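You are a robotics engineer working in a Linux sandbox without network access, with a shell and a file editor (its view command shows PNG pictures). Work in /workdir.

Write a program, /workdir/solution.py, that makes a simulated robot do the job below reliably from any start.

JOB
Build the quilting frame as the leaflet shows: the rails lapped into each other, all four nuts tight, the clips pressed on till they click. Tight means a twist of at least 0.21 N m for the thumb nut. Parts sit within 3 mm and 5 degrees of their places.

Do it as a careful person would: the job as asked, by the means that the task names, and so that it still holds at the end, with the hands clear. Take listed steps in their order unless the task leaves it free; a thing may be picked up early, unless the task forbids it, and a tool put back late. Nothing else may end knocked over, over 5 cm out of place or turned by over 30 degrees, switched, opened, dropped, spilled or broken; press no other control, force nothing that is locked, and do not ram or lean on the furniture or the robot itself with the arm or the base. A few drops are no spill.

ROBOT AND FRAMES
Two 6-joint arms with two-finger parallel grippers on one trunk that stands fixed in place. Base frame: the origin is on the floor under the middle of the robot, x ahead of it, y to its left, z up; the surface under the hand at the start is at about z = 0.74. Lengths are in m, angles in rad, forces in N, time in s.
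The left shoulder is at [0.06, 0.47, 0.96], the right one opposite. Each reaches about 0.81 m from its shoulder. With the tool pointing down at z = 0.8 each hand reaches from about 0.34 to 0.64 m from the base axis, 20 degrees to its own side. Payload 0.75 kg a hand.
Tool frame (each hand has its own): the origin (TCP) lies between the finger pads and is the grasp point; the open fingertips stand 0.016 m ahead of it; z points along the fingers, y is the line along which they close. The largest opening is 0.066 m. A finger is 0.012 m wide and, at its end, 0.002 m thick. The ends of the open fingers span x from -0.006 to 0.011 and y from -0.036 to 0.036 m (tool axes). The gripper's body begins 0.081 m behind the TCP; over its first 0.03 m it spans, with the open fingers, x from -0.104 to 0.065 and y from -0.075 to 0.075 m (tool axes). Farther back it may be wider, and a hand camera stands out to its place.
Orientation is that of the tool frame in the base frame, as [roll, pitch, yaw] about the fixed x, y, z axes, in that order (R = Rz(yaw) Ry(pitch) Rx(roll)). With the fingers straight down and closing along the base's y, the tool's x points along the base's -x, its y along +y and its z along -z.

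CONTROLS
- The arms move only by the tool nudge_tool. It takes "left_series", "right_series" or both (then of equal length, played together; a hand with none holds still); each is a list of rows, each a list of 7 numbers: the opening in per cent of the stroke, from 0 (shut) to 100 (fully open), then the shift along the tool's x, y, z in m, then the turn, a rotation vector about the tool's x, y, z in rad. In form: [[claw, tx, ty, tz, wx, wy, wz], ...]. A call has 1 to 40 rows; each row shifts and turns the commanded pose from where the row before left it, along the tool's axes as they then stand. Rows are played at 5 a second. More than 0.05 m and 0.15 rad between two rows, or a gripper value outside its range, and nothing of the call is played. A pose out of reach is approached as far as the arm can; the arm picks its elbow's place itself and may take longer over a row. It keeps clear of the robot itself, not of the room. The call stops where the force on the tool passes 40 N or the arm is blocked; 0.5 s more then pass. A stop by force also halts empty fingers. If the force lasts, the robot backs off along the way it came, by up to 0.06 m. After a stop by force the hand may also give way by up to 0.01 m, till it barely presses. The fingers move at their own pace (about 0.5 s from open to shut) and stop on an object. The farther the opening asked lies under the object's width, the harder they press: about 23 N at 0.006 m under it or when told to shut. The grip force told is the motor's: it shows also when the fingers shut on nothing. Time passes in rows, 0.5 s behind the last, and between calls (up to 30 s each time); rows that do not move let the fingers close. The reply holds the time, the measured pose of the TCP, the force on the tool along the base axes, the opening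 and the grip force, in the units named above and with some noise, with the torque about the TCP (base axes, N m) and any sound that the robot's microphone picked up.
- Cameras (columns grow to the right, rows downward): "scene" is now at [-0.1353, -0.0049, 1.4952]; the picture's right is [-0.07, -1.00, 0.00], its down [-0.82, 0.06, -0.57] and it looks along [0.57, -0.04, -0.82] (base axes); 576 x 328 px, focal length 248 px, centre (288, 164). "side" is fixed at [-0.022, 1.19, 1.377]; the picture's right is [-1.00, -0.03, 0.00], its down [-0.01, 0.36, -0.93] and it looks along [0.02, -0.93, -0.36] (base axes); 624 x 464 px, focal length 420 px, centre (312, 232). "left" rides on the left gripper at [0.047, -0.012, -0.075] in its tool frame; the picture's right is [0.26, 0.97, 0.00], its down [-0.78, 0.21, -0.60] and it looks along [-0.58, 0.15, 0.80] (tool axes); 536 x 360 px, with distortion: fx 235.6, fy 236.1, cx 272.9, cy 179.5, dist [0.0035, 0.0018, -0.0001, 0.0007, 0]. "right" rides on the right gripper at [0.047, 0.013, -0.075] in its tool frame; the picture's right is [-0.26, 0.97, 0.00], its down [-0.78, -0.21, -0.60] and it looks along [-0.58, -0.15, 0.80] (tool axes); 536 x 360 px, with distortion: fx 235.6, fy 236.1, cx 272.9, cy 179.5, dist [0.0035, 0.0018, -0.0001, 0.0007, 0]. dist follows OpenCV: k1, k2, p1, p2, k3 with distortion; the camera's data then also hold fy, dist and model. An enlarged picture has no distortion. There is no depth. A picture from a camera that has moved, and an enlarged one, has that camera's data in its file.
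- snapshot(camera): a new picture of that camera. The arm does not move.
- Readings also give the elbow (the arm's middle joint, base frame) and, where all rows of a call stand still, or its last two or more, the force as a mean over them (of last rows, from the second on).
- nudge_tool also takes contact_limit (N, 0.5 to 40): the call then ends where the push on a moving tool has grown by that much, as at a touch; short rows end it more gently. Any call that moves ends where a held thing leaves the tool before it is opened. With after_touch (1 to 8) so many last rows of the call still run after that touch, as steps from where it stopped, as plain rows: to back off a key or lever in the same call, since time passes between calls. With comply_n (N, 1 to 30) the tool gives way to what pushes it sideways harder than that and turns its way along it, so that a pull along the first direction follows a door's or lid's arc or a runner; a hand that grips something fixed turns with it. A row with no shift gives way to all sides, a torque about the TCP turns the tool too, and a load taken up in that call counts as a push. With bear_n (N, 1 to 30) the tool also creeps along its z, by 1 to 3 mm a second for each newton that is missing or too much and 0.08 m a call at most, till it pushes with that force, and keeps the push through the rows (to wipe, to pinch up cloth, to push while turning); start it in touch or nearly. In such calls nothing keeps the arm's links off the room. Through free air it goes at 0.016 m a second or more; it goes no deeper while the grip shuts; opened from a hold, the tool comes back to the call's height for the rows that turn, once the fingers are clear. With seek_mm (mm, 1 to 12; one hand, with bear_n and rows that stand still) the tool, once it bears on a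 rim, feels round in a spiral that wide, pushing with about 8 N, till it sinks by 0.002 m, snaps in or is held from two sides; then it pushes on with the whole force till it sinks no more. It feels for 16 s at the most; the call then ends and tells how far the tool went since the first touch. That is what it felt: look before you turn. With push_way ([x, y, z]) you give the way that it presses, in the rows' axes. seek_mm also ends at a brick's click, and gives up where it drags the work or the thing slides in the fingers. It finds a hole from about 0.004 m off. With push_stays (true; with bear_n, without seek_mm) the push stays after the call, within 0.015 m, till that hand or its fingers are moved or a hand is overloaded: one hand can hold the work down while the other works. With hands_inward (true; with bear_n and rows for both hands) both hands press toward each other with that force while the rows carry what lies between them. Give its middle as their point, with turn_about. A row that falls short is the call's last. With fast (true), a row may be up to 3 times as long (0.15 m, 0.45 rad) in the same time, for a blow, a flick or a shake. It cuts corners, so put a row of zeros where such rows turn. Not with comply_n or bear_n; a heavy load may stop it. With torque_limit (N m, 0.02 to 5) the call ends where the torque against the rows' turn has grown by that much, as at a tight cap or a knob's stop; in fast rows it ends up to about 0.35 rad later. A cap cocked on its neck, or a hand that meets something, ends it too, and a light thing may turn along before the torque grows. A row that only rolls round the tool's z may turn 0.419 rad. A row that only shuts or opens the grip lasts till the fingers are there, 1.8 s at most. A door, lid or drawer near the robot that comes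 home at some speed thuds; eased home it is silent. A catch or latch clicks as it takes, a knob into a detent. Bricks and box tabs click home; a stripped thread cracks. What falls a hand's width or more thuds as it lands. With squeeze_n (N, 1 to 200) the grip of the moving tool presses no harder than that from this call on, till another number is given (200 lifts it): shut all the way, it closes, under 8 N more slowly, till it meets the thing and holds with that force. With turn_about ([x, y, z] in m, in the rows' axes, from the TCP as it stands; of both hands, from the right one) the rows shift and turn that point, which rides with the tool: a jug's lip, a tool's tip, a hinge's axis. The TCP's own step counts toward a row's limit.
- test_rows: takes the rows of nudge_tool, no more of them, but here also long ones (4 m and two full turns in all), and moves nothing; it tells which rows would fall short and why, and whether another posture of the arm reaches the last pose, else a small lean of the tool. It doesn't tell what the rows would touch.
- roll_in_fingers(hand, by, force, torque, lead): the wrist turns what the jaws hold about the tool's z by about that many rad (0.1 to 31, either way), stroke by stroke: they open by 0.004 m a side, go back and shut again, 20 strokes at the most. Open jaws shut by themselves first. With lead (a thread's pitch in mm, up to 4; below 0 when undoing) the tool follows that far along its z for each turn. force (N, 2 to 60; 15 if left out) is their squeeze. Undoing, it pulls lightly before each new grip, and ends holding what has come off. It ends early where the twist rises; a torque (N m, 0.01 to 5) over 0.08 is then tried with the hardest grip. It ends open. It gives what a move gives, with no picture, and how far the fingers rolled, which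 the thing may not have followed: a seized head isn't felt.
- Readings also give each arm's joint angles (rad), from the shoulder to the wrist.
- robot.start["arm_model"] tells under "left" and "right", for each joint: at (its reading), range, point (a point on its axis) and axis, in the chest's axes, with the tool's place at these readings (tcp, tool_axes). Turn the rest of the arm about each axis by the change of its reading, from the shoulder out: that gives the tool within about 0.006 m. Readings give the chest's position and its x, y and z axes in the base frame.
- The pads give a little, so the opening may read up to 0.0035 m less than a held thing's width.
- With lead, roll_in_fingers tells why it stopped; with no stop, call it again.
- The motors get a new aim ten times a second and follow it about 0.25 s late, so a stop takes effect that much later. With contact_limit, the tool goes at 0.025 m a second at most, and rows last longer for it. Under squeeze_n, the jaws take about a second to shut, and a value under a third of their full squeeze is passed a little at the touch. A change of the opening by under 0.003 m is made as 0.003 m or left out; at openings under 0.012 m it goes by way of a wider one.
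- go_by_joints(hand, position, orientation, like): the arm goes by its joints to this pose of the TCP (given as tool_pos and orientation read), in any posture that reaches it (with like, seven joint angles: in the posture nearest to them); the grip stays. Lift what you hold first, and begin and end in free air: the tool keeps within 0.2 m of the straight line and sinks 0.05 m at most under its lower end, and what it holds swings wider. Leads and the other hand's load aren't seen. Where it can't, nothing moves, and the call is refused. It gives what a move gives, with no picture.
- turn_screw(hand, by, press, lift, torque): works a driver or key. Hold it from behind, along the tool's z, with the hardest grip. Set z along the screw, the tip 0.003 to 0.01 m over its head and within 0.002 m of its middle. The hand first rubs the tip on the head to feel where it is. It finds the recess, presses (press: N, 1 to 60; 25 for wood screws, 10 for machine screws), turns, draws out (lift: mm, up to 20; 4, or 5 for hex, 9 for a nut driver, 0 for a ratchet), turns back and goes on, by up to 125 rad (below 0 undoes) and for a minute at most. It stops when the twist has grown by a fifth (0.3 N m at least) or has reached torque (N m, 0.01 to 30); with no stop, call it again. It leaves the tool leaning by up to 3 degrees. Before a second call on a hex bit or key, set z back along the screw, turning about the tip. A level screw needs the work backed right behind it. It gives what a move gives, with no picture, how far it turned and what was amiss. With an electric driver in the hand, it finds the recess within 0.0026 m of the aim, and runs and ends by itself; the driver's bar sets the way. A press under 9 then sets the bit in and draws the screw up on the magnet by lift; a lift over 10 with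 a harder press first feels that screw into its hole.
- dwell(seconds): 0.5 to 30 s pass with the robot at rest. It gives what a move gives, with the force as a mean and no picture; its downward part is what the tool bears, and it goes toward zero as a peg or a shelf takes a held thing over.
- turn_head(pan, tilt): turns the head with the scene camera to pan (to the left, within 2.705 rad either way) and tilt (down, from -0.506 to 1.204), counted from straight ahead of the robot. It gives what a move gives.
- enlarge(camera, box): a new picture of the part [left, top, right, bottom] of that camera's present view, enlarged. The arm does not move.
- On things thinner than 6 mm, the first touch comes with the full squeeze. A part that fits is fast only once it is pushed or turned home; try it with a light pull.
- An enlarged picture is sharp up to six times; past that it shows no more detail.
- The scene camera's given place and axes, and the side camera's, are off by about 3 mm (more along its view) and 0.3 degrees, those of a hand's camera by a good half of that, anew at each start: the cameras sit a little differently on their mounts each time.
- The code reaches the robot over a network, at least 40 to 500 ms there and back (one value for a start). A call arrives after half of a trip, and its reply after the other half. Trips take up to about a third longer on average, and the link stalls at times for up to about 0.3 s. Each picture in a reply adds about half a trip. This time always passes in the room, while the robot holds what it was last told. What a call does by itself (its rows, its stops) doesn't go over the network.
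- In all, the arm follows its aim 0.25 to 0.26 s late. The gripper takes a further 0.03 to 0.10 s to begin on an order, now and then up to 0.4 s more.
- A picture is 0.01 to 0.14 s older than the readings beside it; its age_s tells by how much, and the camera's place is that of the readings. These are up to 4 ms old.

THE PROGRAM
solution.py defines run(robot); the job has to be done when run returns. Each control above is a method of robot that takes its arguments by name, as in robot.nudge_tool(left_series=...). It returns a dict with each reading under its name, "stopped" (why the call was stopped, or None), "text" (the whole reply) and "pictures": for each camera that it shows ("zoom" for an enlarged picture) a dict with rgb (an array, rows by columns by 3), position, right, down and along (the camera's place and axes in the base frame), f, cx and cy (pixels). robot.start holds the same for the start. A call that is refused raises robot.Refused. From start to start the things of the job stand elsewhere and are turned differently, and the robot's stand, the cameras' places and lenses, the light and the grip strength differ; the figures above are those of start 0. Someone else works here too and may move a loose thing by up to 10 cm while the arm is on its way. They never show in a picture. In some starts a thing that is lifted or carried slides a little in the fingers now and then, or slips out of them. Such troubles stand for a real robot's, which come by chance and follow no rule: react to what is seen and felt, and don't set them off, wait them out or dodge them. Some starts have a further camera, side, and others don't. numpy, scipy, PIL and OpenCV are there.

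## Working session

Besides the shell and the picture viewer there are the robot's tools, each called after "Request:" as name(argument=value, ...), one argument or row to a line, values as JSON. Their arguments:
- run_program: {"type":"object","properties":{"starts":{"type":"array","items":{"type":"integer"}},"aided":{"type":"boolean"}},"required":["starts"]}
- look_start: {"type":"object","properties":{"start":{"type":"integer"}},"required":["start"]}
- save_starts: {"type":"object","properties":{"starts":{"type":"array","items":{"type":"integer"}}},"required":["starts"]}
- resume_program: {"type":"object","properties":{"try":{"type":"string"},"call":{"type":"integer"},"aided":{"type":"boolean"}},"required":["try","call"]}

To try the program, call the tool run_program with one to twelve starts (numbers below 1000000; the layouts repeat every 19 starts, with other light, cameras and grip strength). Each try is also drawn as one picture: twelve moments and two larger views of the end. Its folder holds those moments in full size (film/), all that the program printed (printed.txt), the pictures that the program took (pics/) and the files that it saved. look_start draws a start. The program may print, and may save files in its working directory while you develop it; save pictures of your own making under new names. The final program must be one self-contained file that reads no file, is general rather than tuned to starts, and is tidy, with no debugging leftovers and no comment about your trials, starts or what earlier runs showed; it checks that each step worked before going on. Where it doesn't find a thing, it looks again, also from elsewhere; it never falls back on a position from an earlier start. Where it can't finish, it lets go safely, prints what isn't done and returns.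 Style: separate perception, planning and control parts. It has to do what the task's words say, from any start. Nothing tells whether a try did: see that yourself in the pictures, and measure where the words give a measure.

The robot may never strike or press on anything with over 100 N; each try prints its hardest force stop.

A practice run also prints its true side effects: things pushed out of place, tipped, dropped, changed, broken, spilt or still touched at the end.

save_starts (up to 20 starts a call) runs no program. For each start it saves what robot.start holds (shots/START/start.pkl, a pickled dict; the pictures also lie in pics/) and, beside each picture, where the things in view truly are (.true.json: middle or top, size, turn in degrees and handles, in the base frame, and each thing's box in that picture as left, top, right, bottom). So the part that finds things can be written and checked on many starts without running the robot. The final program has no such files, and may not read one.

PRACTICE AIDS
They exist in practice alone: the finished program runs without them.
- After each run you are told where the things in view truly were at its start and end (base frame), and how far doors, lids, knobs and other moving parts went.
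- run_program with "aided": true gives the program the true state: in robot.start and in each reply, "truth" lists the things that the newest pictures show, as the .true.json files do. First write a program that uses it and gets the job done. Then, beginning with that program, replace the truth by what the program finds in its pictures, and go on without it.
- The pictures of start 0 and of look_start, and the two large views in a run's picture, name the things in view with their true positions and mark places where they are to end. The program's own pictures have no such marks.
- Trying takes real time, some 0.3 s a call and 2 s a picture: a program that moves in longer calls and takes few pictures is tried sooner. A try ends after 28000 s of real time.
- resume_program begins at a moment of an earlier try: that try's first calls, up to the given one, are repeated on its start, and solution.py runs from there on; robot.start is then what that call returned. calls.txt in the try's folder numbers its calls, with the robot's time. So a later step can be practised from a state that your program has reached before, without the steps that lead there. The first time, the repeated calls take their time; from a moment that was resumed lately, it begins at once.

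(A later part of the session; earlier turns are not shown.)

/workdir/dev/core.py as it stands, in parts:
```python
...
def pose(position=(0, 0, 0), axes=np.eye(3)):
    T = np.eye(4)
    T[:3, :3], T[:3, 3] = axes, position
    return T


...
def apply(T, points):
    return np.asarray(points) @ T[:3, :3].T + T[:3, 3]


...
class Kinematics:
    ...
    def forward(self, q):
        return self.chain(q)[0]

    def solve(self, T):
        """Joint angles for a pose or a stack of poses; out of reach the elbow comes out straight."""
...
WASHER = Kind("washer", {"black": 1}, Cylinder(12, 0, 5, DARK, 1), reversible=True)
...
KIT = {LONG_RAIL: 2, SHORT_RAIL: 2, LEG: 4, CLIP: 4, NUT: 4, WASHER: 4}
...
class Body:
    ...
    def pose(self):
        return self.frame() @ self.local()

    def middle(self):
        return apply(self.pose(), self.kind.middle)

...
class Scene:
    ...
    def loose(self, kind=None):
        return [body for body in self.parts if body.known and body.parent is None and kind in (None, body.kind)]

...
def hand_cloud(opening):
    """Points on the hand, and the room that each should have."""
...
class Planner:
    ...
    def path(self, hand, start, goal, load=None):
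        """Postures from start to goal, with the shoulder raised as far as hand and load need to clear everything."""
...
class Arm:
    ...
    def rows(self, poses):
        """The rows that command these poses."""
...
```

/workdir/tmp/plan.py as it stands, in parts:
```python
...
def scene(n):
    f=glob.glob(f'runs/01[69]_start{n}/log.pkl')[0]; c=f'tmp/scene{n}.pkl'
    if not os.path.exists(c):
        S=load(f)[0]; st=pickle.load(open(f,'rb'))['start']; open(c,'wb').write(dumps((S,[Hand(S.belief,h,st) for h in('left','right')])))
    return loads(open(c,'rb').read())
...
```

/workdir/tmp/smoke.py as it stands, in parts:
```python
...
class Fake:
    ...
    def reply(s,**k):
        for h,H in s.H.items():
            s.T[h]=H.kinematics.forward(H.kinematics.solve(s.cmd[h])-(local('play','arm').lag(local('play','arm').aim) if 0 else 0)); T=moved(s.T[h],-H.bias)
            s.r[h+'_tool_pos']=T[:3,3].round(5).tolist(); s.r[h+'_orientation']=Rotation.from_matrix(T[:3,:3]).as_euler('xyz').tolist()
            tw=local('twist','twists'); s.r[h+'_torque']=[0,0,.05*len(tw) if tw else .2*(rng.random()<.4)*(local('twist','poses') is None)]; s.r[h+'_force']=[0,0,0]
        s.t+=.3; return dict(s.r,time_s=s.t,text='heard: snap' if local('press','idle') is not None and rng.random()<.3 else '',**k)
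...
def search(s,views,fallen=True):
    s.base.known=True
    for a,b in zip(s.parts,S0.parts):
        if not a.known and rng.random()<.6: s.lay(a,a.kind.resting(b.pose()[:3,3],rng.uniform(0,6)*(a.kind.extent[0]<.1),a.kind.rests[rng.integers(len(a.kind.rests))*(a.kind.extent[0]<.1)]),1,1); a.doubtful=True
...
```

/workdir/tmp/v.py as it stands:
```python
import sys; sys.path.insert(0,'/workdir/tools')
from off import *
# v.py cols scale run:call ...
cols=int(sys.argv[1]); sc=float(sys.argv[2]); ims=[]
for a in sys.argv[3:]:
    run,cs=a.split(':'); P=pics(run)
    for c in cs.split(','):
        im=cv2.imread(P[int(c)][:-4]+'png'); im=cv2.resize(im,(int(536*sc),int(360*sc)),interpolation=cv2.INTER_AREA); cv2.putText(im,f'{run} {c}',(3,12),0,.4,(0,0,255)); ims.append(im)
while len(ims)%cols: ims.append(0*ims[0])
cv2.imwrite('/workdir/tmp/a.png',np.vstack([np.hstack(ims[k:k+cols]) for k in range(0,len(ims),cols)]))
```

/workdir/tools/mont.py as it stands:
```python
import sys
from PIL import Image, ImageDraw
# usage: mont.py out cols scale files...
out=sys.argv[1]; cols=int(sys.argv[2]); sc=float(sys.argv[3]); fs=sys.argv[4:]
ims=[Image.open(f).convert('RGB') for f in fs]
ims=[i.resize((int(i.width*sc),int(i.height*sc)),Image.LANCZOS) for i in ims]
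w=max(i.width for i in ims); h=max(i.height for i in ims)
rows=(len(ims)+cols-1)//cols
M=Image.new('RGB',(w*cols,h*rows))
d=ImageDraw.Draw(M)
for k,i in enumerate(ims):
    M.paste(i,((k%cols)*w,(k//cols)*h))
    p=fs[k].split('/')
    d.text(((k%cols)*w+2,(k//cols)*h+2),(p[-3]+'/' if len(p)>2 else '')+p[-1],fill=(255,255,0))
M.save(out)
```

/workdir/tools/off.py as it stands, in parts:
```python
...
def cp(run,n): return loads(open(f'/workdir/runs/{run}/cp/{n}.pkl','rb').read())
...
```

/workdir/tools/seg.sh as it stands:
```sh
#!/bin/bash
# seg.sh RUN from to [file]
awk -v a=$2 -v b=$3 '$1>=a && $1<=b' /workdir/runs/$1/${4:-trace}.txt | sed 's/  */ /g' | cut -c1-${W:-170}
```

View /workdir/tmp/a.png

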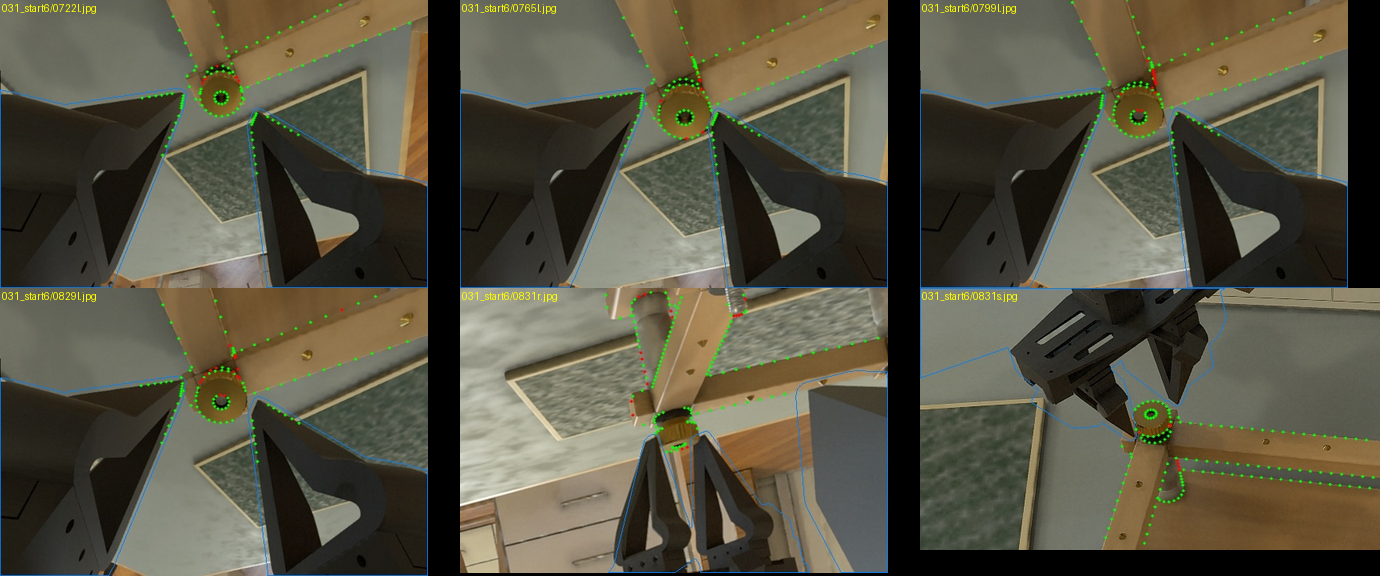

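```bash
cd /workdir && W=130 tools/seg.sh 031_start6 715 860 | grep "settle" | awk '{printf "%s:%s ",$1,$4}'; echo; for n in 0 1 3 4 8 10 14 15 16; do echo -n "$n: "; awk '/ tighten /{f=1} / == fill/{if(f==1)f=2} f==1 && /settle/{printf "%s ",$4} f==1 && / ! /{printf "! "}' runs/031_start$n/trace.txt; echo; done; grep -ah "twist:" runs/031_start{0,1,3,4,8,10,14,15,16}/trace.txt | sed 's/  */ /g; s/0\././g; s/, / /g' | cut -c1-200
```

```text
723:0.40 724:0.81 731:0.81 736:0.58 742:1.07 749:0.72 755:0.50 760:1.00 768:1.97 778:4.13 786:4.56 794:7.07 802:7.13 812:7.58 823:7.10 834:7.12 845:9.24 856:11.60 
0: 1.18 0.76 0.28 0.43 0.72 0.46 0.40 0.95 0.94 0.79 0.70 0.29 0.46 0.98 0.95 0.91 0.85 0.89 0.32 0.52 0.52 0.85 0.78 0.83 0.77 0.63 0.73 
1: 1.11 1.36 0.28 0.71 0.75 0.87 0.67 0.63 0.39 1.07 0.93 0.34 0.94 0.74 0.56 0.63 0.71 0.53 1.05 0.83 ! 0.42 
3: 0.58 0.74 0.74 0.70 0.69 0.99 0.46 0.32 0.52 1.43 0.97 0.53 0.60 0.69 1.16 0.62 0.68 0.21 0.83 0.66 0.43 0.63 0.51 0.72 0.76 0.50 
4: 
8: 0.62 0.42 0.58 0.63 0.55 0.60 0.74 0.66 0.61 ! 0.88 0.86 0.61 ! 0.42 0.97 1.08 0.79 
10: 1.04 0.72 0.40 0.74 0.69 0.81 0.78 0.92 0.77 0.92 0.86 0.92 0.56 0.95 0.93 1.03 0.61 0.33 1.62 0.66 0.67 
14: 1.00 1.06 0.77 0.92 0.38 1.12 0.86 0.48 0.11 0.52 0.88 0.87 0.55 0.60 0.84 1.04 0.58 0.85 0.80 0.84 0.78 0.40 0.48 1.01 0.66 0.66 0.19 0.80 0.82 0.82 0.93 0.98 0.74 0.70 0.99 0.63 0.70 0.66 
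15: 1.11 0.55 0.49 0.37 0.67 0.49 0.84 0.82 0.50 0.80 0.83 0.53 0.50 0.54 0.41 0.75 0.99 0.95 0.84 0.76 0.96 0.96 0.84 0.74 0.95 0.47 0.62 0.99 0.84 0.31 0.63 0.44 0.38 0.41 0.20 0.74 0.25 1.02 
16: 0.79 0.73 0.48 0.91 0.35 0.67 0.63 2.17 1.10 0.77 0.56 0.14 0.72 0.43 0.74 0.89 0.53 0.47 0.92 0.66 
 812 1234 twist: .29 [.1 .07 .1 .11 .12 .08 .09 .11 .09 .1 .09 .13 .15 .12 .09 .07 .07 .08 .06 .1 .09 .11 .11 .31 .1 .25 .21 .2 .29 .34 .36 .38 .29 .29 .31 .3 .2 .17 .15 .13 .24 .29 .37 .42 .34 .35 .3
 841 1260 twist: .33 [.07 .41 .39 .37 .31 .23 .21 .16 .25 .36 .37 .39 .33 .27 .28 .2 .14 .07 .18 .26 .34 .38 .34] arc 13 z -.1 true-belief [-3.5 3.3 -. ] z.841 tilt0 yaw-18.0 
 902 1588 twist: .36 [.07 .04 .08 .03 .04 .07 .06 .01 .08 .05 .04 .06 .03 .04 .05 .07 .07 .06 .1 .27 .2 .12 .28 .36 .46 .47] arc 17 z .0 true-belief [-2.6 -.5 -.1] z.841 tilt0 yaw163.0 
 777 1216 twist: .36 [.07 .06 .11 .1 .11 .04 .08 .08 .08 .06 .11 .09 .1 .13 .14 .14 .11 .13 .08 .07 .08 .05 .08 .32 .05 .33 .42 .42] arc 13 z -.3 true-belief [.4 1.6 .5] z.841 tilt0 yaw-86.0 
 795 1288 twist: .05 [.05 .02 .03 .04 .05 .01 .01 .03 .03 .0 .02 .05 .05 .06 .0 .02 .0 -.01 -.01 .01 .03 .04 .01 .03 .04 .05 .0 .04 .03 .0 .03 .03] arc 25 z .5 true-belief [-3.9 .5 -.7] z.841 tilt0 ya
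 824 1314 twist: .05 [.01 .07 .02 .06 .05 .05 .02 .03 .03 .05 .05 .06 .04 .07 .03 .05 .07 .02 .04 .02 .01 .05 .02] arc 25 z .2 true-belief [-3. -.3 -.5] z.841 tilt0 yaw-1.0 
 855 1343 twist: .03 [.05 .03 .02 .05 .09 .05 .07 .08 -.02 .05 .01 .02 .03 .07 .06 .03 .03 .0 .06 .06 .04 .07 .09] arc 25 z -.0 true-belief [-3.9 .1 -.2] z.841 tilt0 yaw-72.0 
 878 1363 twist: .38 [.01 .1 .07 .09 .11 .13 .1 .08 .16 .17 .15 .24 .29 .29 .3 .37 .4] arc 25 z -.1 true-belief [-3.8 1.1 -.1] z.841 tilt0 yaw-106.0 
 788 1265 twist: .41 [.08 .09 .02 .07 .05 .05 .08 .09 .08 .08 .06 .08 .05 .05 .08 .04 .1 .05 .36 .03 .3 .23 .23 .19 .11 .19 .3 .4 .48] arc 17 z -.1 true-belief [-.8 -3.1 -.2] z.841 tilt0 yaw162.0 
 943 1383 twist: .36 [.08 .06 .05 .03 .06 .11 .09 .05 .08 .09 .08 .05 .07 .08 .05 .07 .1 .11 .07 .08 .06 .09 .11 .05 .11 .08 .09 .05 .09 .06 .05 .09 .05 .11 .06 .36 .03 .27 .24 .17 .1 .05 .2 .37 .41] 
 998 1509 twist: .35 [.04 .03 .02 .05 .07 .1 .07 .06 .05 .05 .05 .01 .04 .06 .03 .05 .07 .06 .08 .05 .05 .1 .07 .08 .08 .04 .07 .11 .09 .03 .04 .1 .06 .08 .02 .4 .02 .34 .31 .29 .22 .2 .1 .02 .23 .32 
 936 1476 twist: .37 [.11 .12 .06 .08 .08 .08 .05 .09 .1 .13 .09 .07 .13 .1 .11 .09 .02 .37 .06 .37 .42 .44] arc 17 z .1 true-belief [-3.1 -5.3 .4] z.841 tilt0 yaw179.0 
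```

```bash
cd /workdir; W=150 tools/seg.sh 031_start10 872 880 moves | cut -c1-110; W=150 tools/seg.sh 031_start10 907 924 moves | cut -c1-110; W=150 tools/seg.sh 031_start10 947 952 moves | cut -c1-110; ls runs/031_start10/film | tr '\n' ' '; rm -f tmp/a.png; python3 tmp/v.py 3 0.8 031_start10:873,881,914,950 2>&1 | tail -1; ls runs/031_start10/ov | awk '$0>"0870" && $0<"0952"' | tr '\n' ' '
```

```text
872 1378 r rows39 p[0.4021, -0.1449, 0.8835] F[-0.4, -0.3, 0.5] T[-0.02, 0.02, -0.03] w0.0269 g25.4 
874 1380 r rows4 p[0.4055, -0.1452, 0.8692] F[-2.2, -0.2, 0.4] T[-0.13, 0.01, -0.04] w0.0269 g25.3 
875 1381 r rows2 p[0.4053, -0.1455, 0.8656] F[0.5, 0.2, 0.1] T[-0.07, 0.0, -0.01] w0.0269 g24.8 
876 1382 r rows2 p[0.4052, -0.1455, 0.8675] F[1.5, 1.1, -3.0] T[0.02, 0.0, 0.01] w0.0269 g24.9 
877 1383 r rows1 p[0.4044, -0.1452, 0.8658] F[2.5, 1.0, -3.1] T[0.06, 0.01, 0.06] w0.0269 g24.9 
878 1385 r rows5 p[0.4041, -0.1445, 0.8617] F[-4.6, -2.4, 5.2] T[-0.08, 0.0, -0.07] w0.0269 g25.0 
879 1386 r rows2 p[0.4053, -0.1452, 0.8599] F[-1.0, -0.9, 1.6] T[-0.1, 0.0, 0.0] w0.0409 g0.1 ['heard: thud']
880 1388 r rows5 p[0.3991, -0.1886, 0.8722] F[2.1, 0.8, -2.5] T[-0.1, 0.0, -0.08] w0.0409 g0.1 
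907 1448 l rows40 p[0.4541, 0.1933, 0.9157] F[-3.3, 2.4, 0.2] T[0.08, 0.08, 0.05] w0.0656 g0.2 
908 1454 l rows27 p[0.2961, -0.0403, 0.8118] F[-1.1, 3.2, 0.1] T[-0.04, 0.02, -0.11] w0.0656 g0.0 
910 1455 l rows2 p[0.3252, -0.0355, 0.7957] F[-1.3, 3.3, 1.7] T[0.0, 0.0, 0.08] w0.0656 g0.1 
912 1456 l rows2 p[0.3469, -0.0357, 0.784] F[-1.7, 4.0, 1.5] T[0.05, -0.04, 0.12] w0.0416 g0.0 
914 1458 l rows1 p[0.3504, -0.0392, 0.7832] F[-0.1, 2.2, 0.7] T[0.02, -0.01, 0.05] w0.0416 g0.0 
915 1459 l rows2 p[0.3509, -0.0384, 0.7829] F[1.0, -4.5, -1.4] T[-0.04, 0.07, 0.0] w0.0416 g0.0 
916 1460 l rows5 p[0.368, -0.0402, 0.7732] F[-2.0, 5.2, 4.2] T[0.02, -0.12, 0.02] w0.0414 g0.0 
917 1461 l rows1 p[0.3681, -0.0409, 0.7732] F[-3.2, 5.2, 5.7] T[-0.01, -0.23, -0.07] w0.0413 g0.1 
918 1462 l rows2 p[0.3684, -0.0414, 0.7732] F[-2.2, 0.5, 5.0] T[0.1, -0.21, -0.09] w0.0413 g0.2 
919 1463 l rows1 p[0.3689, -0.0416, 0.7731] F[-2.5, -1.3, 7.2] T[0.04, -0.29, -0.1] w0.0413 g0.1 
921 1466 l rows2 p[0.3684, -0.0419, 0.7733] F[0.4, 1.6, 0.4] T[-0.09, 0.03, -0.05] w0.0555 g0.1 
922 1468 l rows5 p[0.3284, -0.0437, 0.7946] F[0.8, -6.2, -2.3] T[-0.03, 0.03, -0.12] w0.0555 g0.0 
923 1471 l rows40 p[0.326, -0.0507, 0.8307] F[-1.4, 0.2, 0.1] T[-0.01, -0.03, 0.05] w0.066 g0.0 ['stopped in r
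947 1518 r rows12 p[0.3483, -0.0522, 0.861] F[-0.5, 0.9, 1.2] T[-0.1, 0.03, 0.01] w0.0659 g0.1 
949 1519 r rows3 p[0.3545, -0.045, 0.8553] F[-9.3, -11.4, 25.1] T[-0.9, 0.27, -0.21] w0.066 g0.1 
951 1521 r rows2 p[0.3674, -0.0395, 0.8558] F[1.4, 2.0, 3.8] T[0.0, -0.01, 0.04] w0.0407 g0.2 ['stopped in row
00_0s.png 01_60s.png 02_117s.png 03_196s.png 04_278s.png 05_432s.png 06_605s.png 07_888s.png 08_1042s.png 09_1288s.png 10_1514s.png 11_1849s.png KeyError: 914
0871r.jpg 0873r.jpg 0881r.jpg 0892s.jpg 0897r.jpg 0900r.jpg 0903r.jpg 0909l.jpg 0911l.jpg 0913l.jpg 0935s.jpg 0940r.jpg 0943r.jpg 0946r.jpg 0948r.jpg 0950r.jpg 
```

```bash
cd /workdir && rm -f tmp/a.png; python3 tools/mont.py tmp/a.png 3 0.8 runs/031_start10/ov/0{873,897,948,950}r.jpg runs/031_start10/ov/0913l.jpg runs/031_start10/ov/0935s.jpg
```

```text
(no output)
```

View /workdir/tmp/a.png

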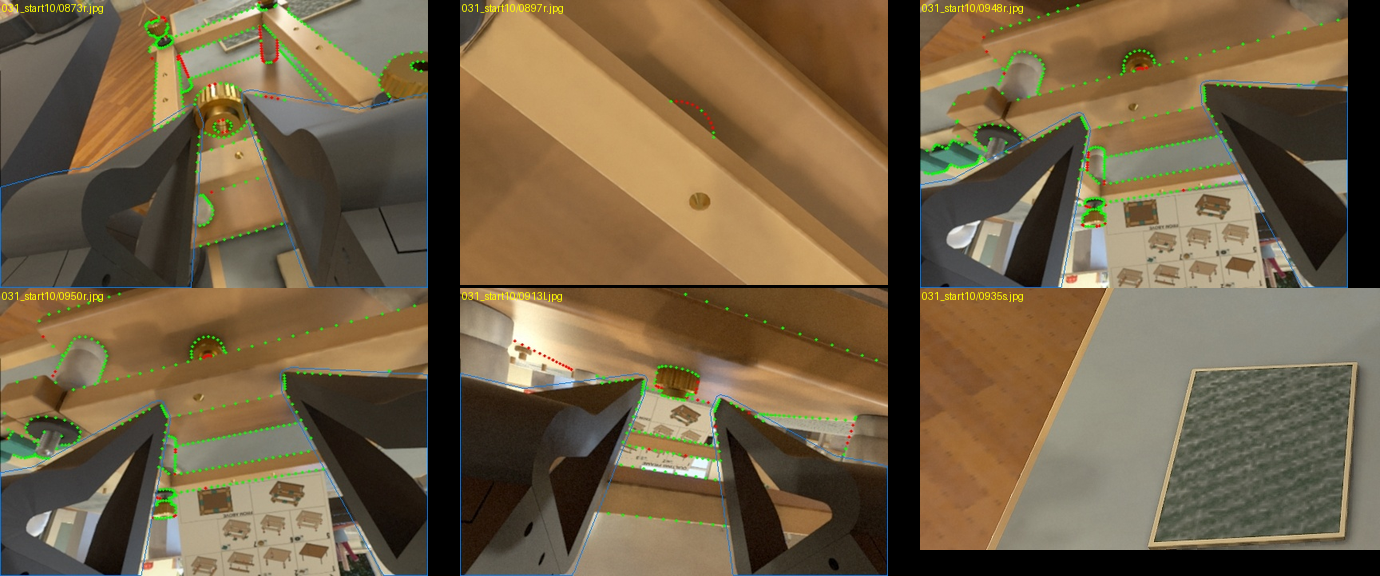

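```bash
cd /workdir && W=140 tools/seg.sh 031_start1 420 500 | grep -v "recover\|survey $\|CAUGHT\|fetch\| fit " | head -42; W=110 tools/seg.sh 031_start1 432 435 moves; W=110 tools/seg.sh 031_start1 463 466 moves;  W=140 tools/seg.sh 031_start1 1040 1053 | tail -8;  W=110 tools/seg.sh 031_start1 1049 1053 moves; grep -a "passed its limit" runs/031_start1/moves.txt | cut -c1-200
```

```text
 421 751 approach washer20 right tilt 35 at [ 355.5 -213.9 773.1] up [ 0.1 -0.1 57. ]
 424 764 look ba9 le9 cl9 cl9 cl9 cl9 th9 th7 th8 th9 wa9 wa0 wa1 wa9 | washer20 [-3.9 -0.3 -1.9 0.2 0. 0.7]
 426 766 look ba9 cl9 cl9 cl9 cl9 th7 th8 th9 wa9 wa2 wa0 wa9 | washer20 [ 2.4 -0.8 -2.8 -0.1 0.6 -0.6]
 428 768 look ba9 cl8 cl9 cl8 th8 th9 wa9 wa0 wa3 wa9 | washer20 [ 3.3 -0.9 -3.3 -0.4 0.3 -0.4]
 432 773 settle: 0.85
 434 776 settle: 1.06
 435 777 TROUBLE the fingers didn't close on the washer
 446 796 survey: known 21 base [353.4 -22.2 750.1] 0.4 fallen []
 446 796 == fill washer@[110. 75.] rss 144
 446 796 examine washer20 
 450 808 reconsider: True up [0. 0. 1.] [118.7] 
 453 814 reconsider: True up [-0. -0. 1.] [198.1] 
 456 821 reconsider: True up [-0. 0. 1.] [278.2] 
 456 821 examine: [ 368.2 -218.2 756.3] up [-0. 0. 1.] true-belief [-4.2 0.2 0.7] z0.755 tilt0 yaw-108.0
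 456 821 approach washer19 right tilt 35 at [ 356.5 -267.2 771.9] up [ 0. -0.1 57. ]
 458 828 look ba9 le6 cl9 cl9 cl9 th9 th6 th9 th9 wa9 wa1 wa9 wa9 | washer19 [-3.1 1.1 -1.7 0.3 0.5 -0.2]
 460 829 look ba9 cl8 cl9 cl8 th9 th6 th9 th9 wa9 wa0 wa9 wa9 | washer19 [ 2. -0.9 -2.3 0.1 0.6 -0.1]
 462 831 look cl9 cl9 cl9 th7 th9 th9 wa9 wa9 wa9 | washer19 [ 3.2 -1.5 -3.4 -0.4 0.4 0. ]
 463 832 settle: 0.62
 464 834 settle: 0.47
 465 835 ! ['stopped in row 1 (right hand): the force on the tool passed its limit at 40'] [-0.3, -0.7, -0.9]
 466 836 TROUBLE the fingers didn't close on the washer
 477 856 survey: known 21 base [353.7 -22.3 750.1] 0.4 fallen []
 477 856 == fill washer@[110. 75.] rss 144
 477 856 examine washer17 
 481 868 reconsider: True up [0. 0. 1.] [119.6] 
 484 875 reconsider: True up [-0. -0. 1.] [197.6] 
 487 883 reconsider: True up [-0. 0. 1.] [275.2] 
 487 883 examine: [ 368.5 -378.4 756.3] up [-0. 0. 1.] true-belief [-3.5 0.4 0.7] z0.755 tilt0 yaw-91.0
 487 883 examine washer18 
 490 887 reconsider: True up [0. 0. 1.] [117.8] 
 493 893 reconsider: True up [-0. -0. 1.] [195.6] 
 496 901 reconsider: True up [-0. 0. 1.] [273.7] 
 496 901 examine: [ 369.5 -323.7 756.2] up [-0. 0. 1.] true-belief [-3.5 0.7 0.8] z0.755 tilt0 yaw-91.0
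 496 901 examine washer19 
 499 905 reconsider: True up [0. 0. 1.] [118.4] 
432 773 r rows2 p[0.3372, -0.2173, 0.7979] F[0.9, 1.5, -2.4] T[-0.02, -0.05, -0.05] w0.0381 g0.0 
433 775 r rows6 p[0.3526, -0.2198, 0.7782] F[-2.1, -1.8, 2.0] T[-0.01, -0.04, -0.05] w0.0381 g0.1 
434 776 r rows2 p[0.3509, -0.2185, 0.7765] F[0.0, 0.7, 0.9] T[0.1, 0.04, 0.01] w0.0381 g0.0 
435 777 r rows2 p[0.3493, -0.2171, 0.7764] F[-1.2, 0.3, 3.4] T[-0.06, 0.0, -0.06] w0.0 g19.3 
463 832 r rows2 p[0.3399, -0.2654, 0.7981] F[0.4, 0.4, 1.8] T[-0.05, 0.02, -0.05] w0.0381 g0.0 
464 834 r rows6 p[0.3534, -0.2708, 0.7773] F[-1.9, -1.0, 2.1] T[-0.06, 0.0, -0.03] w0.0381 g0.1 
465 835 r rows2 p[0.3532, -0.2703, 0.7773] F[-0.3, -0.7, -0.9] T[0.01, -0.02, 0.04] w0.0128 g0.0 ['stopped in 
1042 1812 approach clip9 right tilt -25 at [ 296. -323.1 756.5] up [ 0. -0.1 57. ]
1044 1819 look cl9 cl8 cl8 cl9 | clip9 [-0.4 -0.1 0.1 0. 0.1 -0. ]
1046 1821 look cl9 cl8 cl9 cl9 | clip9 [-0. 0. -0.1 -0. 0.1 0. ]
1048 1822 look cl9 cl6 cl9 cl9 | clip9 [-0. -0. -0. -0. 0. 0.]
1052 1826 settle: 19.60
1053 1828 TROUBLE the fingers don't get round the clip
1053 1828 CAUGHT the fingers don't get round the clip
1053 1828 recover 
1049 1824 r rows3 p[0.3283, -0.3125, 0.792] F[3.3, 0.7, -2.1] T[0.0, 0.04, 0.01] w0.0451 g0.1 
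1050 1825 r rows1 p[0.3278, -0.3133, 0.792] F[2.4, 0.4, -1.4] T[0.04, -0.03, -0.05] w0.0451 g0.1 
1051 1826 r rows1 p[0.3273, -0.3135, 0.7919] F[3.8, 1.8, -1.3] T[-0.02, 0.1, 0.02] w0.0451 g0.0 
1052 1826 r rows1 p[0.3272, -0.3138, 0.7919] F[3.1, -0.2, -2.2] T[0.03, 0.08, -0.04] w0.0451 g0.1 
1053 1828 r rows6 p[0.3201, -0.3122, 0.7813] F[4.4, -1.7, 23.5] T[-0.6, 0.23, 0.2] w0.0453 g1.0 
465 835 r rows2  p[0.3532, -0.2703, 0.7773] F[-0.3, -0.7, -0.9] T[0.01, -0.02, 0.04] w0.0128 g0.0 ['stopped in row 1 (right hand): the force on the tool passed its limit at 40 N (the readings are from
```

```bash
cd /workdir && ls runs/031_start1/cp | sort -n | tr '\n' ' '; cat dev/dbg.py | head -60; sed -n '1043,1054p' runs/031_start1/calls.txt | cut -c1-300; W=170 tools/seg.sh 031_start1 0 60 | head -40
```

```text
75.pkl 106.pkl 109.pkl 141.pkl 144.pkl 179.pkl 182.pkl 212.pkl 215.pkl 272.pkl 288.pkl 291.pkl 330.pkl 333.pkl 373.pkl 376.pkl 415.pkl 418.pkl 435.pkl 446.pkl 466.pkl 477.pkl 487.pkl 496.pkl 505.pkl 547.pkl 550.pkl 582.pkl 585.pkl 611.pkl 614.pkl 648.pkl 651.pkl 660.pkl 669.pkl 678.pkl 702.pkl 713.pkl 756.pkl 759.pkl 904.pkl 937.pkl 940.pkl 972.pkl 975.pkl 1002.pkl 1005.pkl 1014.pkl 1023.pkl 1033.pkl 1053.pkl 1063.pkl 1081.pkl 1093.pkl 1145.pkl 1183.pkl 1218.pkl 1242.pkl 1294.pkl """development hooks: overlays of every fit"""
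import os
os.environ.setdefault('OPENBLAS_NUM_THREADS','1')
import core, cv2, numpy as np
np.set_printoptions(precision=2,suppress=True,linewidth=200)
LAST={}
_settle=core.Edges.settle
def settle(self,*a):
    r=_settle(self,*a); LAST['edges']=self; return r
core.Edges.settle=settle
def overlay(view,sc=1.5,gamma=.75):
    im=cv2.resize((255*(view.rgb/255)**gamma).astype(np.uint8),None,fx=sc,fy=sc,interpolation=cv2.INTER_CUBIC)
    m=cv2.resize(view.free().astype(np.uint8),None,fx=sc,fy=sc); cs,_=cv2.findContours(1-m,cv2.RETR_LIST,cv2.CHAIN_APPROX_SIMPLE); cv2.drawContours(im,cs,-1,(0,128,255),1)
    e=LAST.get('edges')
    if e is not None and e.outline.view is view:
        for p,a in zip(view.project(e.outline.placed()[0]),e.agree): cv2.circle(im,tuple((((p+.5)*sc-.5)*4).round().astype(int)),5,(0,255,0) if a else (255,0,0),-1,cv2.LINE_AA,2)
    return im
def sheet(ims,cols,path):
    ims=list(ims); h=max(i.shape[0] for i in ims); w=max(i.shape[1] for i in ims)
    M=np.zeros((h*((len(ims)+cols-1)//cols),w*cols,3),np.uint8)
    for k,i in enumerate(ims): M[k//cols*h:k//cols*h+i.shape[0],k%cols*w:k%cols*w+i.shape[1]]=i
    cv2.imwrite(path,M[...,::-1])
KINDS={'frame base':core.BASE,'long rail':core.LONG_RAIL,'short rail':core.SHORT_RAIL,'turned leg':core.LEG,'washer':core.WASHER,'thumb nut':core.NUT,'quilt clip':core.CLIP}
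def true_pose(t): return core.pose([*t['centre'][:2],t['centre'][2]-(.057 if 'base' in t['name'] else KINDS[t['name']].height/2)],core.rotation(core.Z*t['yaw']*core.DEG))

import pickle, traceback, time
class Spy:
    """logs every call and reply"""
    def __init__(s,robot): s._r=robot; s.start=robot.start; s.Refused=robot.Refused; s.log=[]; s.truth=robot.start.get('truth')
    def __getattr__(s,name):
        f=getattr(s._r,name)
        def g(**kw):
            r=f(**kw); s.log.append((name,kw,r)); s.truth=r.get('truth') or s.truth; return r
        return g
NOTES=[]
def harness(main):
    def run(robot):
        spy=Spy(robot)
        try: main(spy)
        except Exception: print(traceback.format_exc(limit=-3))
        pickle.dump(dict(start=spy.start,log=spy.log,notes=NOTES),open('log.pkl','wb'))
    return run
def extra(r): return [l for l in r['text'].split('\n') if not l.startswith(('time_s','left_','right_','chest','head pan','left joints','right joints'))]

import io
def dumps(obj):
    class P(pickle.Pickler):
        def persistent_id(s,o):
            if isinstance(o,core.Kind): return next(k for k,v in vars(core).items() if v is o)
            if isinstance(o,Spy): return 'robot'
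            if isinstance(o,type) and o.__name__=='Refused': return 'Trouble'
    f=io.BytesIO(); P(f).dump(obj); return f.getvalue()
def loads(b,robot=None):
    class U(pickle.Unpickler):
        def persistent_load(s,k): return robot if k=='robot' else getattr(core,k)
    return U(io.BytesIO(b)).load()
1043 1818.9 s nudge_tool
1044 1819.1 s snapshot
1045 1820.6 s nudge_tool
1046 1820.8 s snapshot
1047 1822.1 s nudge_tool
1048 1822.3 s snapshot
1049 1823.7 s nudge_tool
1050 1824.7 s nudge_tool
1051 1825.6 s nudge_tool
1052 1826.5 s nudge_tool
1053 1828.4 s nudge_tool
1054 1829.3 s go_by_joints
 6 15 survey 
 13 23 fit scene 
 13 23 fit scene 
 13 23 fit scene 
 13 23 fit scene 
 13 23 fit scene 
 13 23 fit scene 
 13 23 survey: known 21 base [430.5 -12.7 750. ] 1.8 fallen []
 13 23 look_round left 
 16 43 fit left ba4 lo9 lo9 sh9 sh9 le7 le3 
 18 48 fit left ba9 lo9 lo8 sh9 sh9 
 20 56 fit left ba7 lo9 lo9 sh9 sh9 le3 le8 cl8 th8 th5 th5 th3 wa9 wa7 wa9 wa9 
 22 63 fit left ba9 lo8 le5 le4 le5 le5 th8 th8 th8 
 22 63 look_round right 
 27 83 fit right ba9 lo2 le6 le8 cl9 cl8 cl9 th9 th9 th9 wa9 wa2 wa2 wa2 
 29 91 fit right ba9 lo5 lo6 sh8 sh6 le9 le9 le9 cl9 cl9 cl9 cl9 th9 th9 th9 th9 wa9 wa1 wa0 wa1 
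 31 98 fit right ba9 le8 le8 le8 le8 cl9 cl9 cl9 cl9 th9 th9 th9 th9 wa9 wa6 wa8 wa2 
 33 103 fit right ba9 lo4 lo6 sh4 le7 le6 cl9 th9 wa5 
 33 103 draw_base_near 
 35 116 approach base0 left tilt -12 at [431.2 -13.8 750. ] up [-0. 0. 57.]
 38 128 look ba9 lo9 lo9 sh9 | base0 [ 0.2 -0.1 -0. 0. 0. -0. ]
 40 129 look ba9 lo9 lo9 sh9 | base0 [ 0.1 -0. 0. 0. 0. -0. ]
 42 131 look ba9 lo8 lo9 | base0 [ 0. 0. -0. 0. -0. -0.]
 44 133 settle: 1.21
 47 137 settle: 0.81
 48 138 approach base0 right tilt -12 at [431.6 -13.8 750. ] up [-0. -0. 57.]
 51 149 look ba9 le4 le6 le8 le8 cl9 cl9 th9 th9 th9 wa1 | base0 [ 0.9 0.2 -0. 0. 0. -0.1]
 53 151 look ba9 le4 le3 le5 cl9 cl9 th9 th9 th9 wa1 | base0 [-0.1 -0.1 -0. 0. -0. -0. ]
 55 152 look ba9 le0 le5 cl9 th9 th9 | base0 [-0. -0. -0. 0. 0. -0.]
 56 154 settle: 0.97
 59 157 settle: 1.11
```

```bash
cd /workdir && cat > tmp/q.py <<'E'
import sys; sys.path.insert(0,'/workdir/tools')
from off import *
for n in (75,418,446):
    B=cp('031_start1',n)
    for b in B.scene.parts:
        if b.kind is WASHER: print(n,b.middle()*1000,np.sqrt(B.scene.belief.P[b.index,b.index])[:3]*1000)
print([t.pose()[:3,3] for t in B.scene.trays])
B=cp('031_start1',1053); a=B.arm; k=a.kinematics
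print(a.hand.q,a.aim,k.solve(a.command),k.low,k.high,k.lean,a.command[:3,3]*1000,a.hand.pose()); print([l for l in a.reply['text'].split('\n') if 'left_' not in l])
P=apply(k.forward(a.aim),hand_cloud(.045)[0]); print(P[P[:,0].argmin()])
for r in sorted(glob.glob('runs/031_*')):
    n=min(int(f.split('/')[-1][:-4]) for f in glob.glob(r+'/cp/*')); B=cp(r[5:],n); print(r,*[np.array([b.middle()[2]*1000 for b in B.scene.loose(k)]).round() for k in KIT])
E
python3 tmp/q.py; rm -f tmp/a.png; python3 tools/mont.py tmp/a.png 2 1.2 runs/031_start1/ov/00{20l,27r,29r,31r}.jpg
```

```text
75 [ 366.99 -380.64  755.97] [0.74 0.63 0.28]
75 [ 357.   -320.27  771.15] [0.73 0.64 0.43]
75 [ 356.5  -267.19  771.72] [0.68 0.62 0.38]
75 [ 355.22 -213.79  772.85] [0.66 0.62 0.37]
418 [ 366.73 -380.68  756.6 ] [0.69 0.53 0.19]
418 [ 356.8  -320.24  771.58] [0.68 0.55 0.41]
418 [ 356.41 -267.15  772.12] [0.63 0.54 0.36]
418 [ 355.48 -213.85  773.13] [0.6  0.53 0.35]
446 [ 366.69 -380.59  756.68] [0.68 0.52 0.19]
446 [ 356.89 -320.26  771.4 ] [0.67 0.54 0.41]
446 [ 356.5  -267.16  771.95] [0.62 0.53 0.36]
446 [ 367.27 -217.79  756.74] [1.66 0.85 2.43]
[array([ 0.4 , -0.3 ,  0.74]), array([0.38, 0.3 , 0.74])]
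[0.37 0.51 1.97 0.29 1.12 0.2 ] [0.41 0.47 2.09 0.24 1.   0.19] [0.44 0.45 2.1  0.22 0.97 0.17] [-3.05 -1.82  0.03 -3.05 -1.83 -3.05] [3.05 1.22 3.11 3.05 2.2  3.05] 0.19602526323311026 [ 297.19 -319.37  771.33] [[-0.88  0.07 -0.47  0.32]
 [ 0.05  1.    0.06 -0.31]
 [ 0.48  0.03 -0.88  0.78]
 [ 0.    0.    0.    1.  ]]
['time_s: 1828.4', 'right_tool_pos: [0.3201, -0.3122, 0.7813]', 'right_orientation: [3.045, -0.499, -3.129]', 'right_force: [4.4, -1.7, 23.5]', 'right_torque: [-0.6, 0.23, 0.2]', 'right_grip_width: 0.0453', 'right_gripper_force: 1.0', 'right_joint angles: [0.375, 0.51, 0.0, 1.972, 0.291, 1.117, 0.197]', 'right_elbow: [0.2441, -0.397, 1.193]', "right joints allow a turn about the tool's z of: [2.793, -3.142]", 'chest position: [-0.0001, -0.0, 0.9598]', 'chest axes: [[1.0, 0.0, 0.0002], [0.0, 1.0, -0.0002], [-0.0002, 0.0002, 1.0]]', 'head pan, tilt: [-0.044, 0.904]', 'stops so far: 1, the hardest at 40 N']
[ 0.27 -0.31  0.86]
runs/031_start0 [756. 756.] [756. 756.] [778. 778. 778. 778.] [756. 756. 756. 756.] [756. 756. 756. 756.] [757. 757. 757. 757.]
runs/031_start1 [756. 756.] [756. 756.] [777. 778. 778. 778.] [756. 756. 756. 756.] [755. 756. 756. 756.] [756. 771. 772. 773.]
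runs/031_start10 [756. 756.] [756. 756.] [778. 777. 778. 777.] [757. 756. 756. 756.] [756. 756. 756. 756.] [757. 757. 757. 757.]
runs/031_start14 [756. 757.] [756. 756.] [778. 778. 778. 778.] [757. 756. 757. 756.] [756. 756. 756. 756.] [757. 757. 757. 757.]
runs/031_start15 [756. 756.] [756. 756.] [778. 778. 778. 778.] [756. 756. 756. 756.] [756. 756. 756. 756.] [757. 757. 757. 757.]
runs/031_start16 [756. 756.] [756. 756.] [778. 778. 778. 778.] [756. 757. 757. 756.] [756. 756. 756. 756.] [757. 757. 757. 758.]
runs/031_start3 [756. 756.] [756. 756.] [778. 778. 778. 778.] [757. 757. 756. 756.] [755. 756. 756. 756.] [757. 757. 757. 757.]
runs/031_start4 [756. 756.] [756. 756.] [778. 778. 778. 778.] [757. 757. 757. 756.] [755. 756. 756. 756.] [757. 757. 757. 757.]
runs/031_start5 [756. 756.] [756. 756.] [772. 778. 778. 778.] [756. 756. 755. 752.] [756. 756. 756. 756.] [757. 757. 757. 757.]
runs/031_start6 [756. 756.] [756. 756.] [778. 778. 778. 778.] [756. 756. 756. 757.] [756. 756. 756. 756.] [757. 757. 757. 757.]
runs/031_start7 [756. 756.] [756. 756.] [778. 778. 778. 778.] [756. 756. 756. 756.] [756. 756. 756. 756.] [757. 757. 757. 757.]
runs/031_start8 [756. 756.] [756. 756.] [778. 778. 778. 778.] [756. 757. 757. 757.] [756. 756. 756. 756.] [757. 757. 757. 757.]
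```

View /workdir/tmp/a.png

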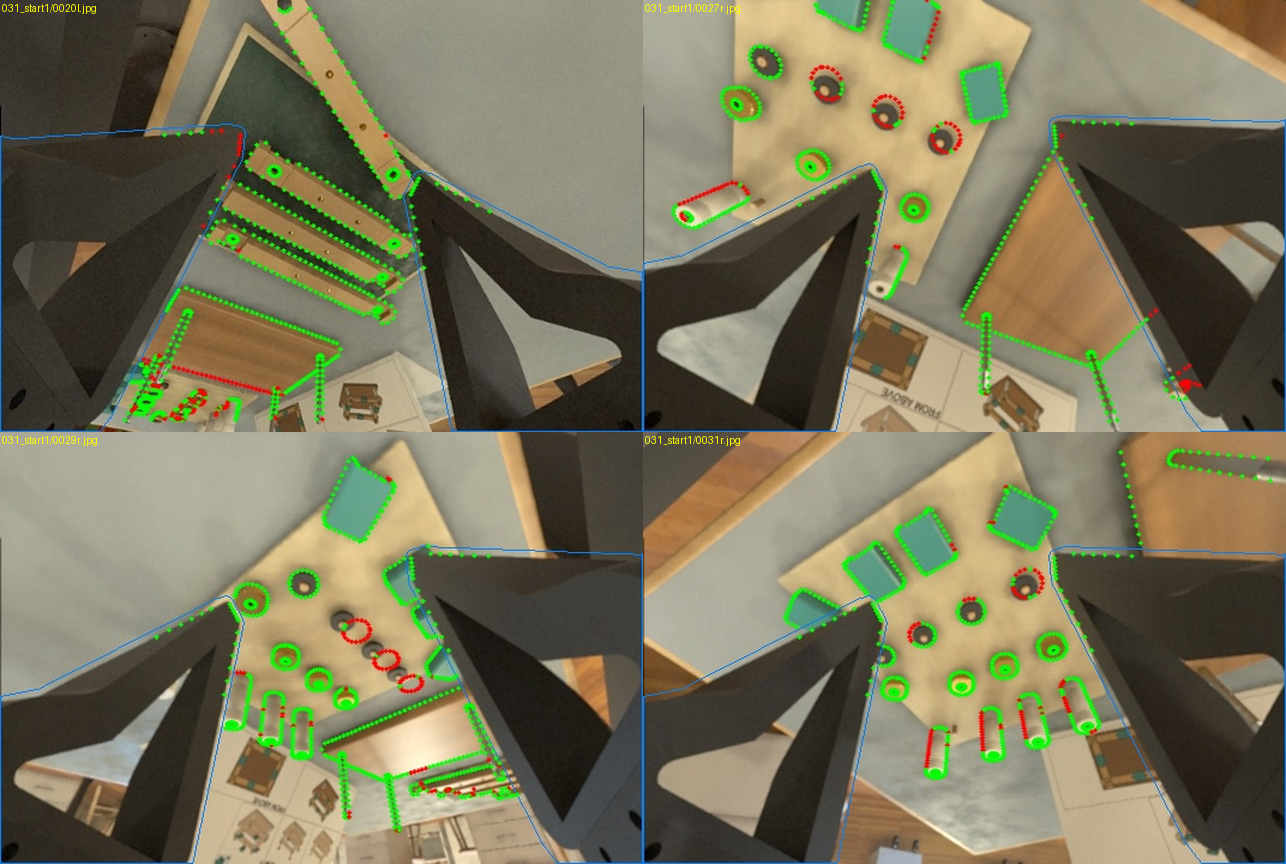

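```bash
cd /workdir && cat > tmp/q.py <<'E'
import re,glob,numpy as np
P=[]
for f in glob.glob('runs/0[23]*/moves.txt'):
    for l in open(f):
        m=re.search(r' ([lr]) rows.* p\[(.*?)\]',l)
        if m: P.append([m[1]=='r',*map(float,m[2].split(','))])
P=np.array(P)
for h in (0,1):
    print('hand',h)
    for z0,z1 in((.7,.8),(.8,.85),(.85,.9)):
        print(z0,[ (round(y,2),round(float(Q[:,1].min()),3)) for y in np.arange(-.6,.6,.1).tolist() if len(Q:=P[(P[:,0]==h)&(P[:,3]>z0)&(P[:,3]<z1)&(abs(P[:,2]-y)<.05)])])
E
python3 tmp/q.py; grep -a "settle: " runs/031_*/trace.txt runs/029_*/trace.txt | awk '$NF>2.5' | sed 's/  */ /g; s/runs.//; s/.trace.txt//; s/settle: //' | tr '\n' ';'
```

```text
hand 0
0.7 [(-0.1, 0.39), (-0.0, 0.24), (0.1, 0.237), (0.2, 0.293), (0.3, 0.349), (0.4, 0.321)]
0.8 [(-0.1, 0.256), (-0.0, 0.24), (0.1, 0.246), (0.2, 0.295), (0.3, 0.318), (0.4, 0.321)]
0.85 [(-0.1, 0.234), (-0.0, 0.241), (0.1, 0.29), (0.2, 0.232), (0.3, 0.322), (0.4, 0.423)]
hand 1
0.7 [(-0.5, 0.361), (-0.4, 0.3), (-0.3, 0.275), (-0.2, 0.292), (-0.1, 0.235), (-0.0, 0.3), (0.1, 0.285), (0.2, 0.293)]
0.8 [(-0.5, 0.362), (-0.4, 0.299), (-0.3, 0.293), (-0.2, 0.269), (-0.1, 0.235), (-0.0, 0.238), (0.1, 0.252)]
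0.85 [(-0.5, 0.268), (-0.4, 0.213), (-0.3, 0.294), (-0.2, 0.252), (-0.1, 0.232), (-0.0, 0.233), (0.1, 0.234), (0.2, 0.345)]
031_start1:1052 1826 19.60;031_start10: 919 1463 5.79;031_start10:1015 1636 4.71;031_start15:1284 1876 25.71;031_start15:1321 1945 16.58;031_start15:1358 2013 20.79;031_start15:1395 2081 17.20;031_start3: 450 738 3.52;031_start5: 184 292 3.76;031_start6: 47 134 3.11;031_start6: 251 455 2.91;031_start6: 778 1366 4.13;031_start6: 786 1385 4.56;031_start6: 794 1405 7.07;031_start6: 802 1424 7.13;031_start6: 812 1444 7.58;031_start6: 823 1454 7.10;031_start6: 834 1464 7.12;031_start6: 845 1473 9.24;031_start6: 856 1483 11.60;031_start7: 263 512 2.82;031_start8: 217 378 3.28;029_start0: 407 607 6.90;029_start0: 479 710 2.77;029_start0: 505 730 2.53;029_start0: 518 740 2.57;029_start0: 544 760 2.99;029_start0: 570 780 2.75;029_start0: 621 846 3.17;029_start0: 634 855 2.59;029_start0: 660 875 2.85;029_start0: 673 885 2.64;029_start0: 686 894 2.96;029_start0: 699 904 2.75;029_start0: 712 913 3.35;029_start0: 776 984 8.04;029_start0: 854 1044 2.73;029_start0: 902 1097 3.13;029_start0: 928 1116 2.58;029_start0: 959 1144 2.64;029_start0: 998 1174 3.30;029_start0:1012 1187 7.26;029_start2: 824 1411 2.73;029_start2: 838 1443 5.45;
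```

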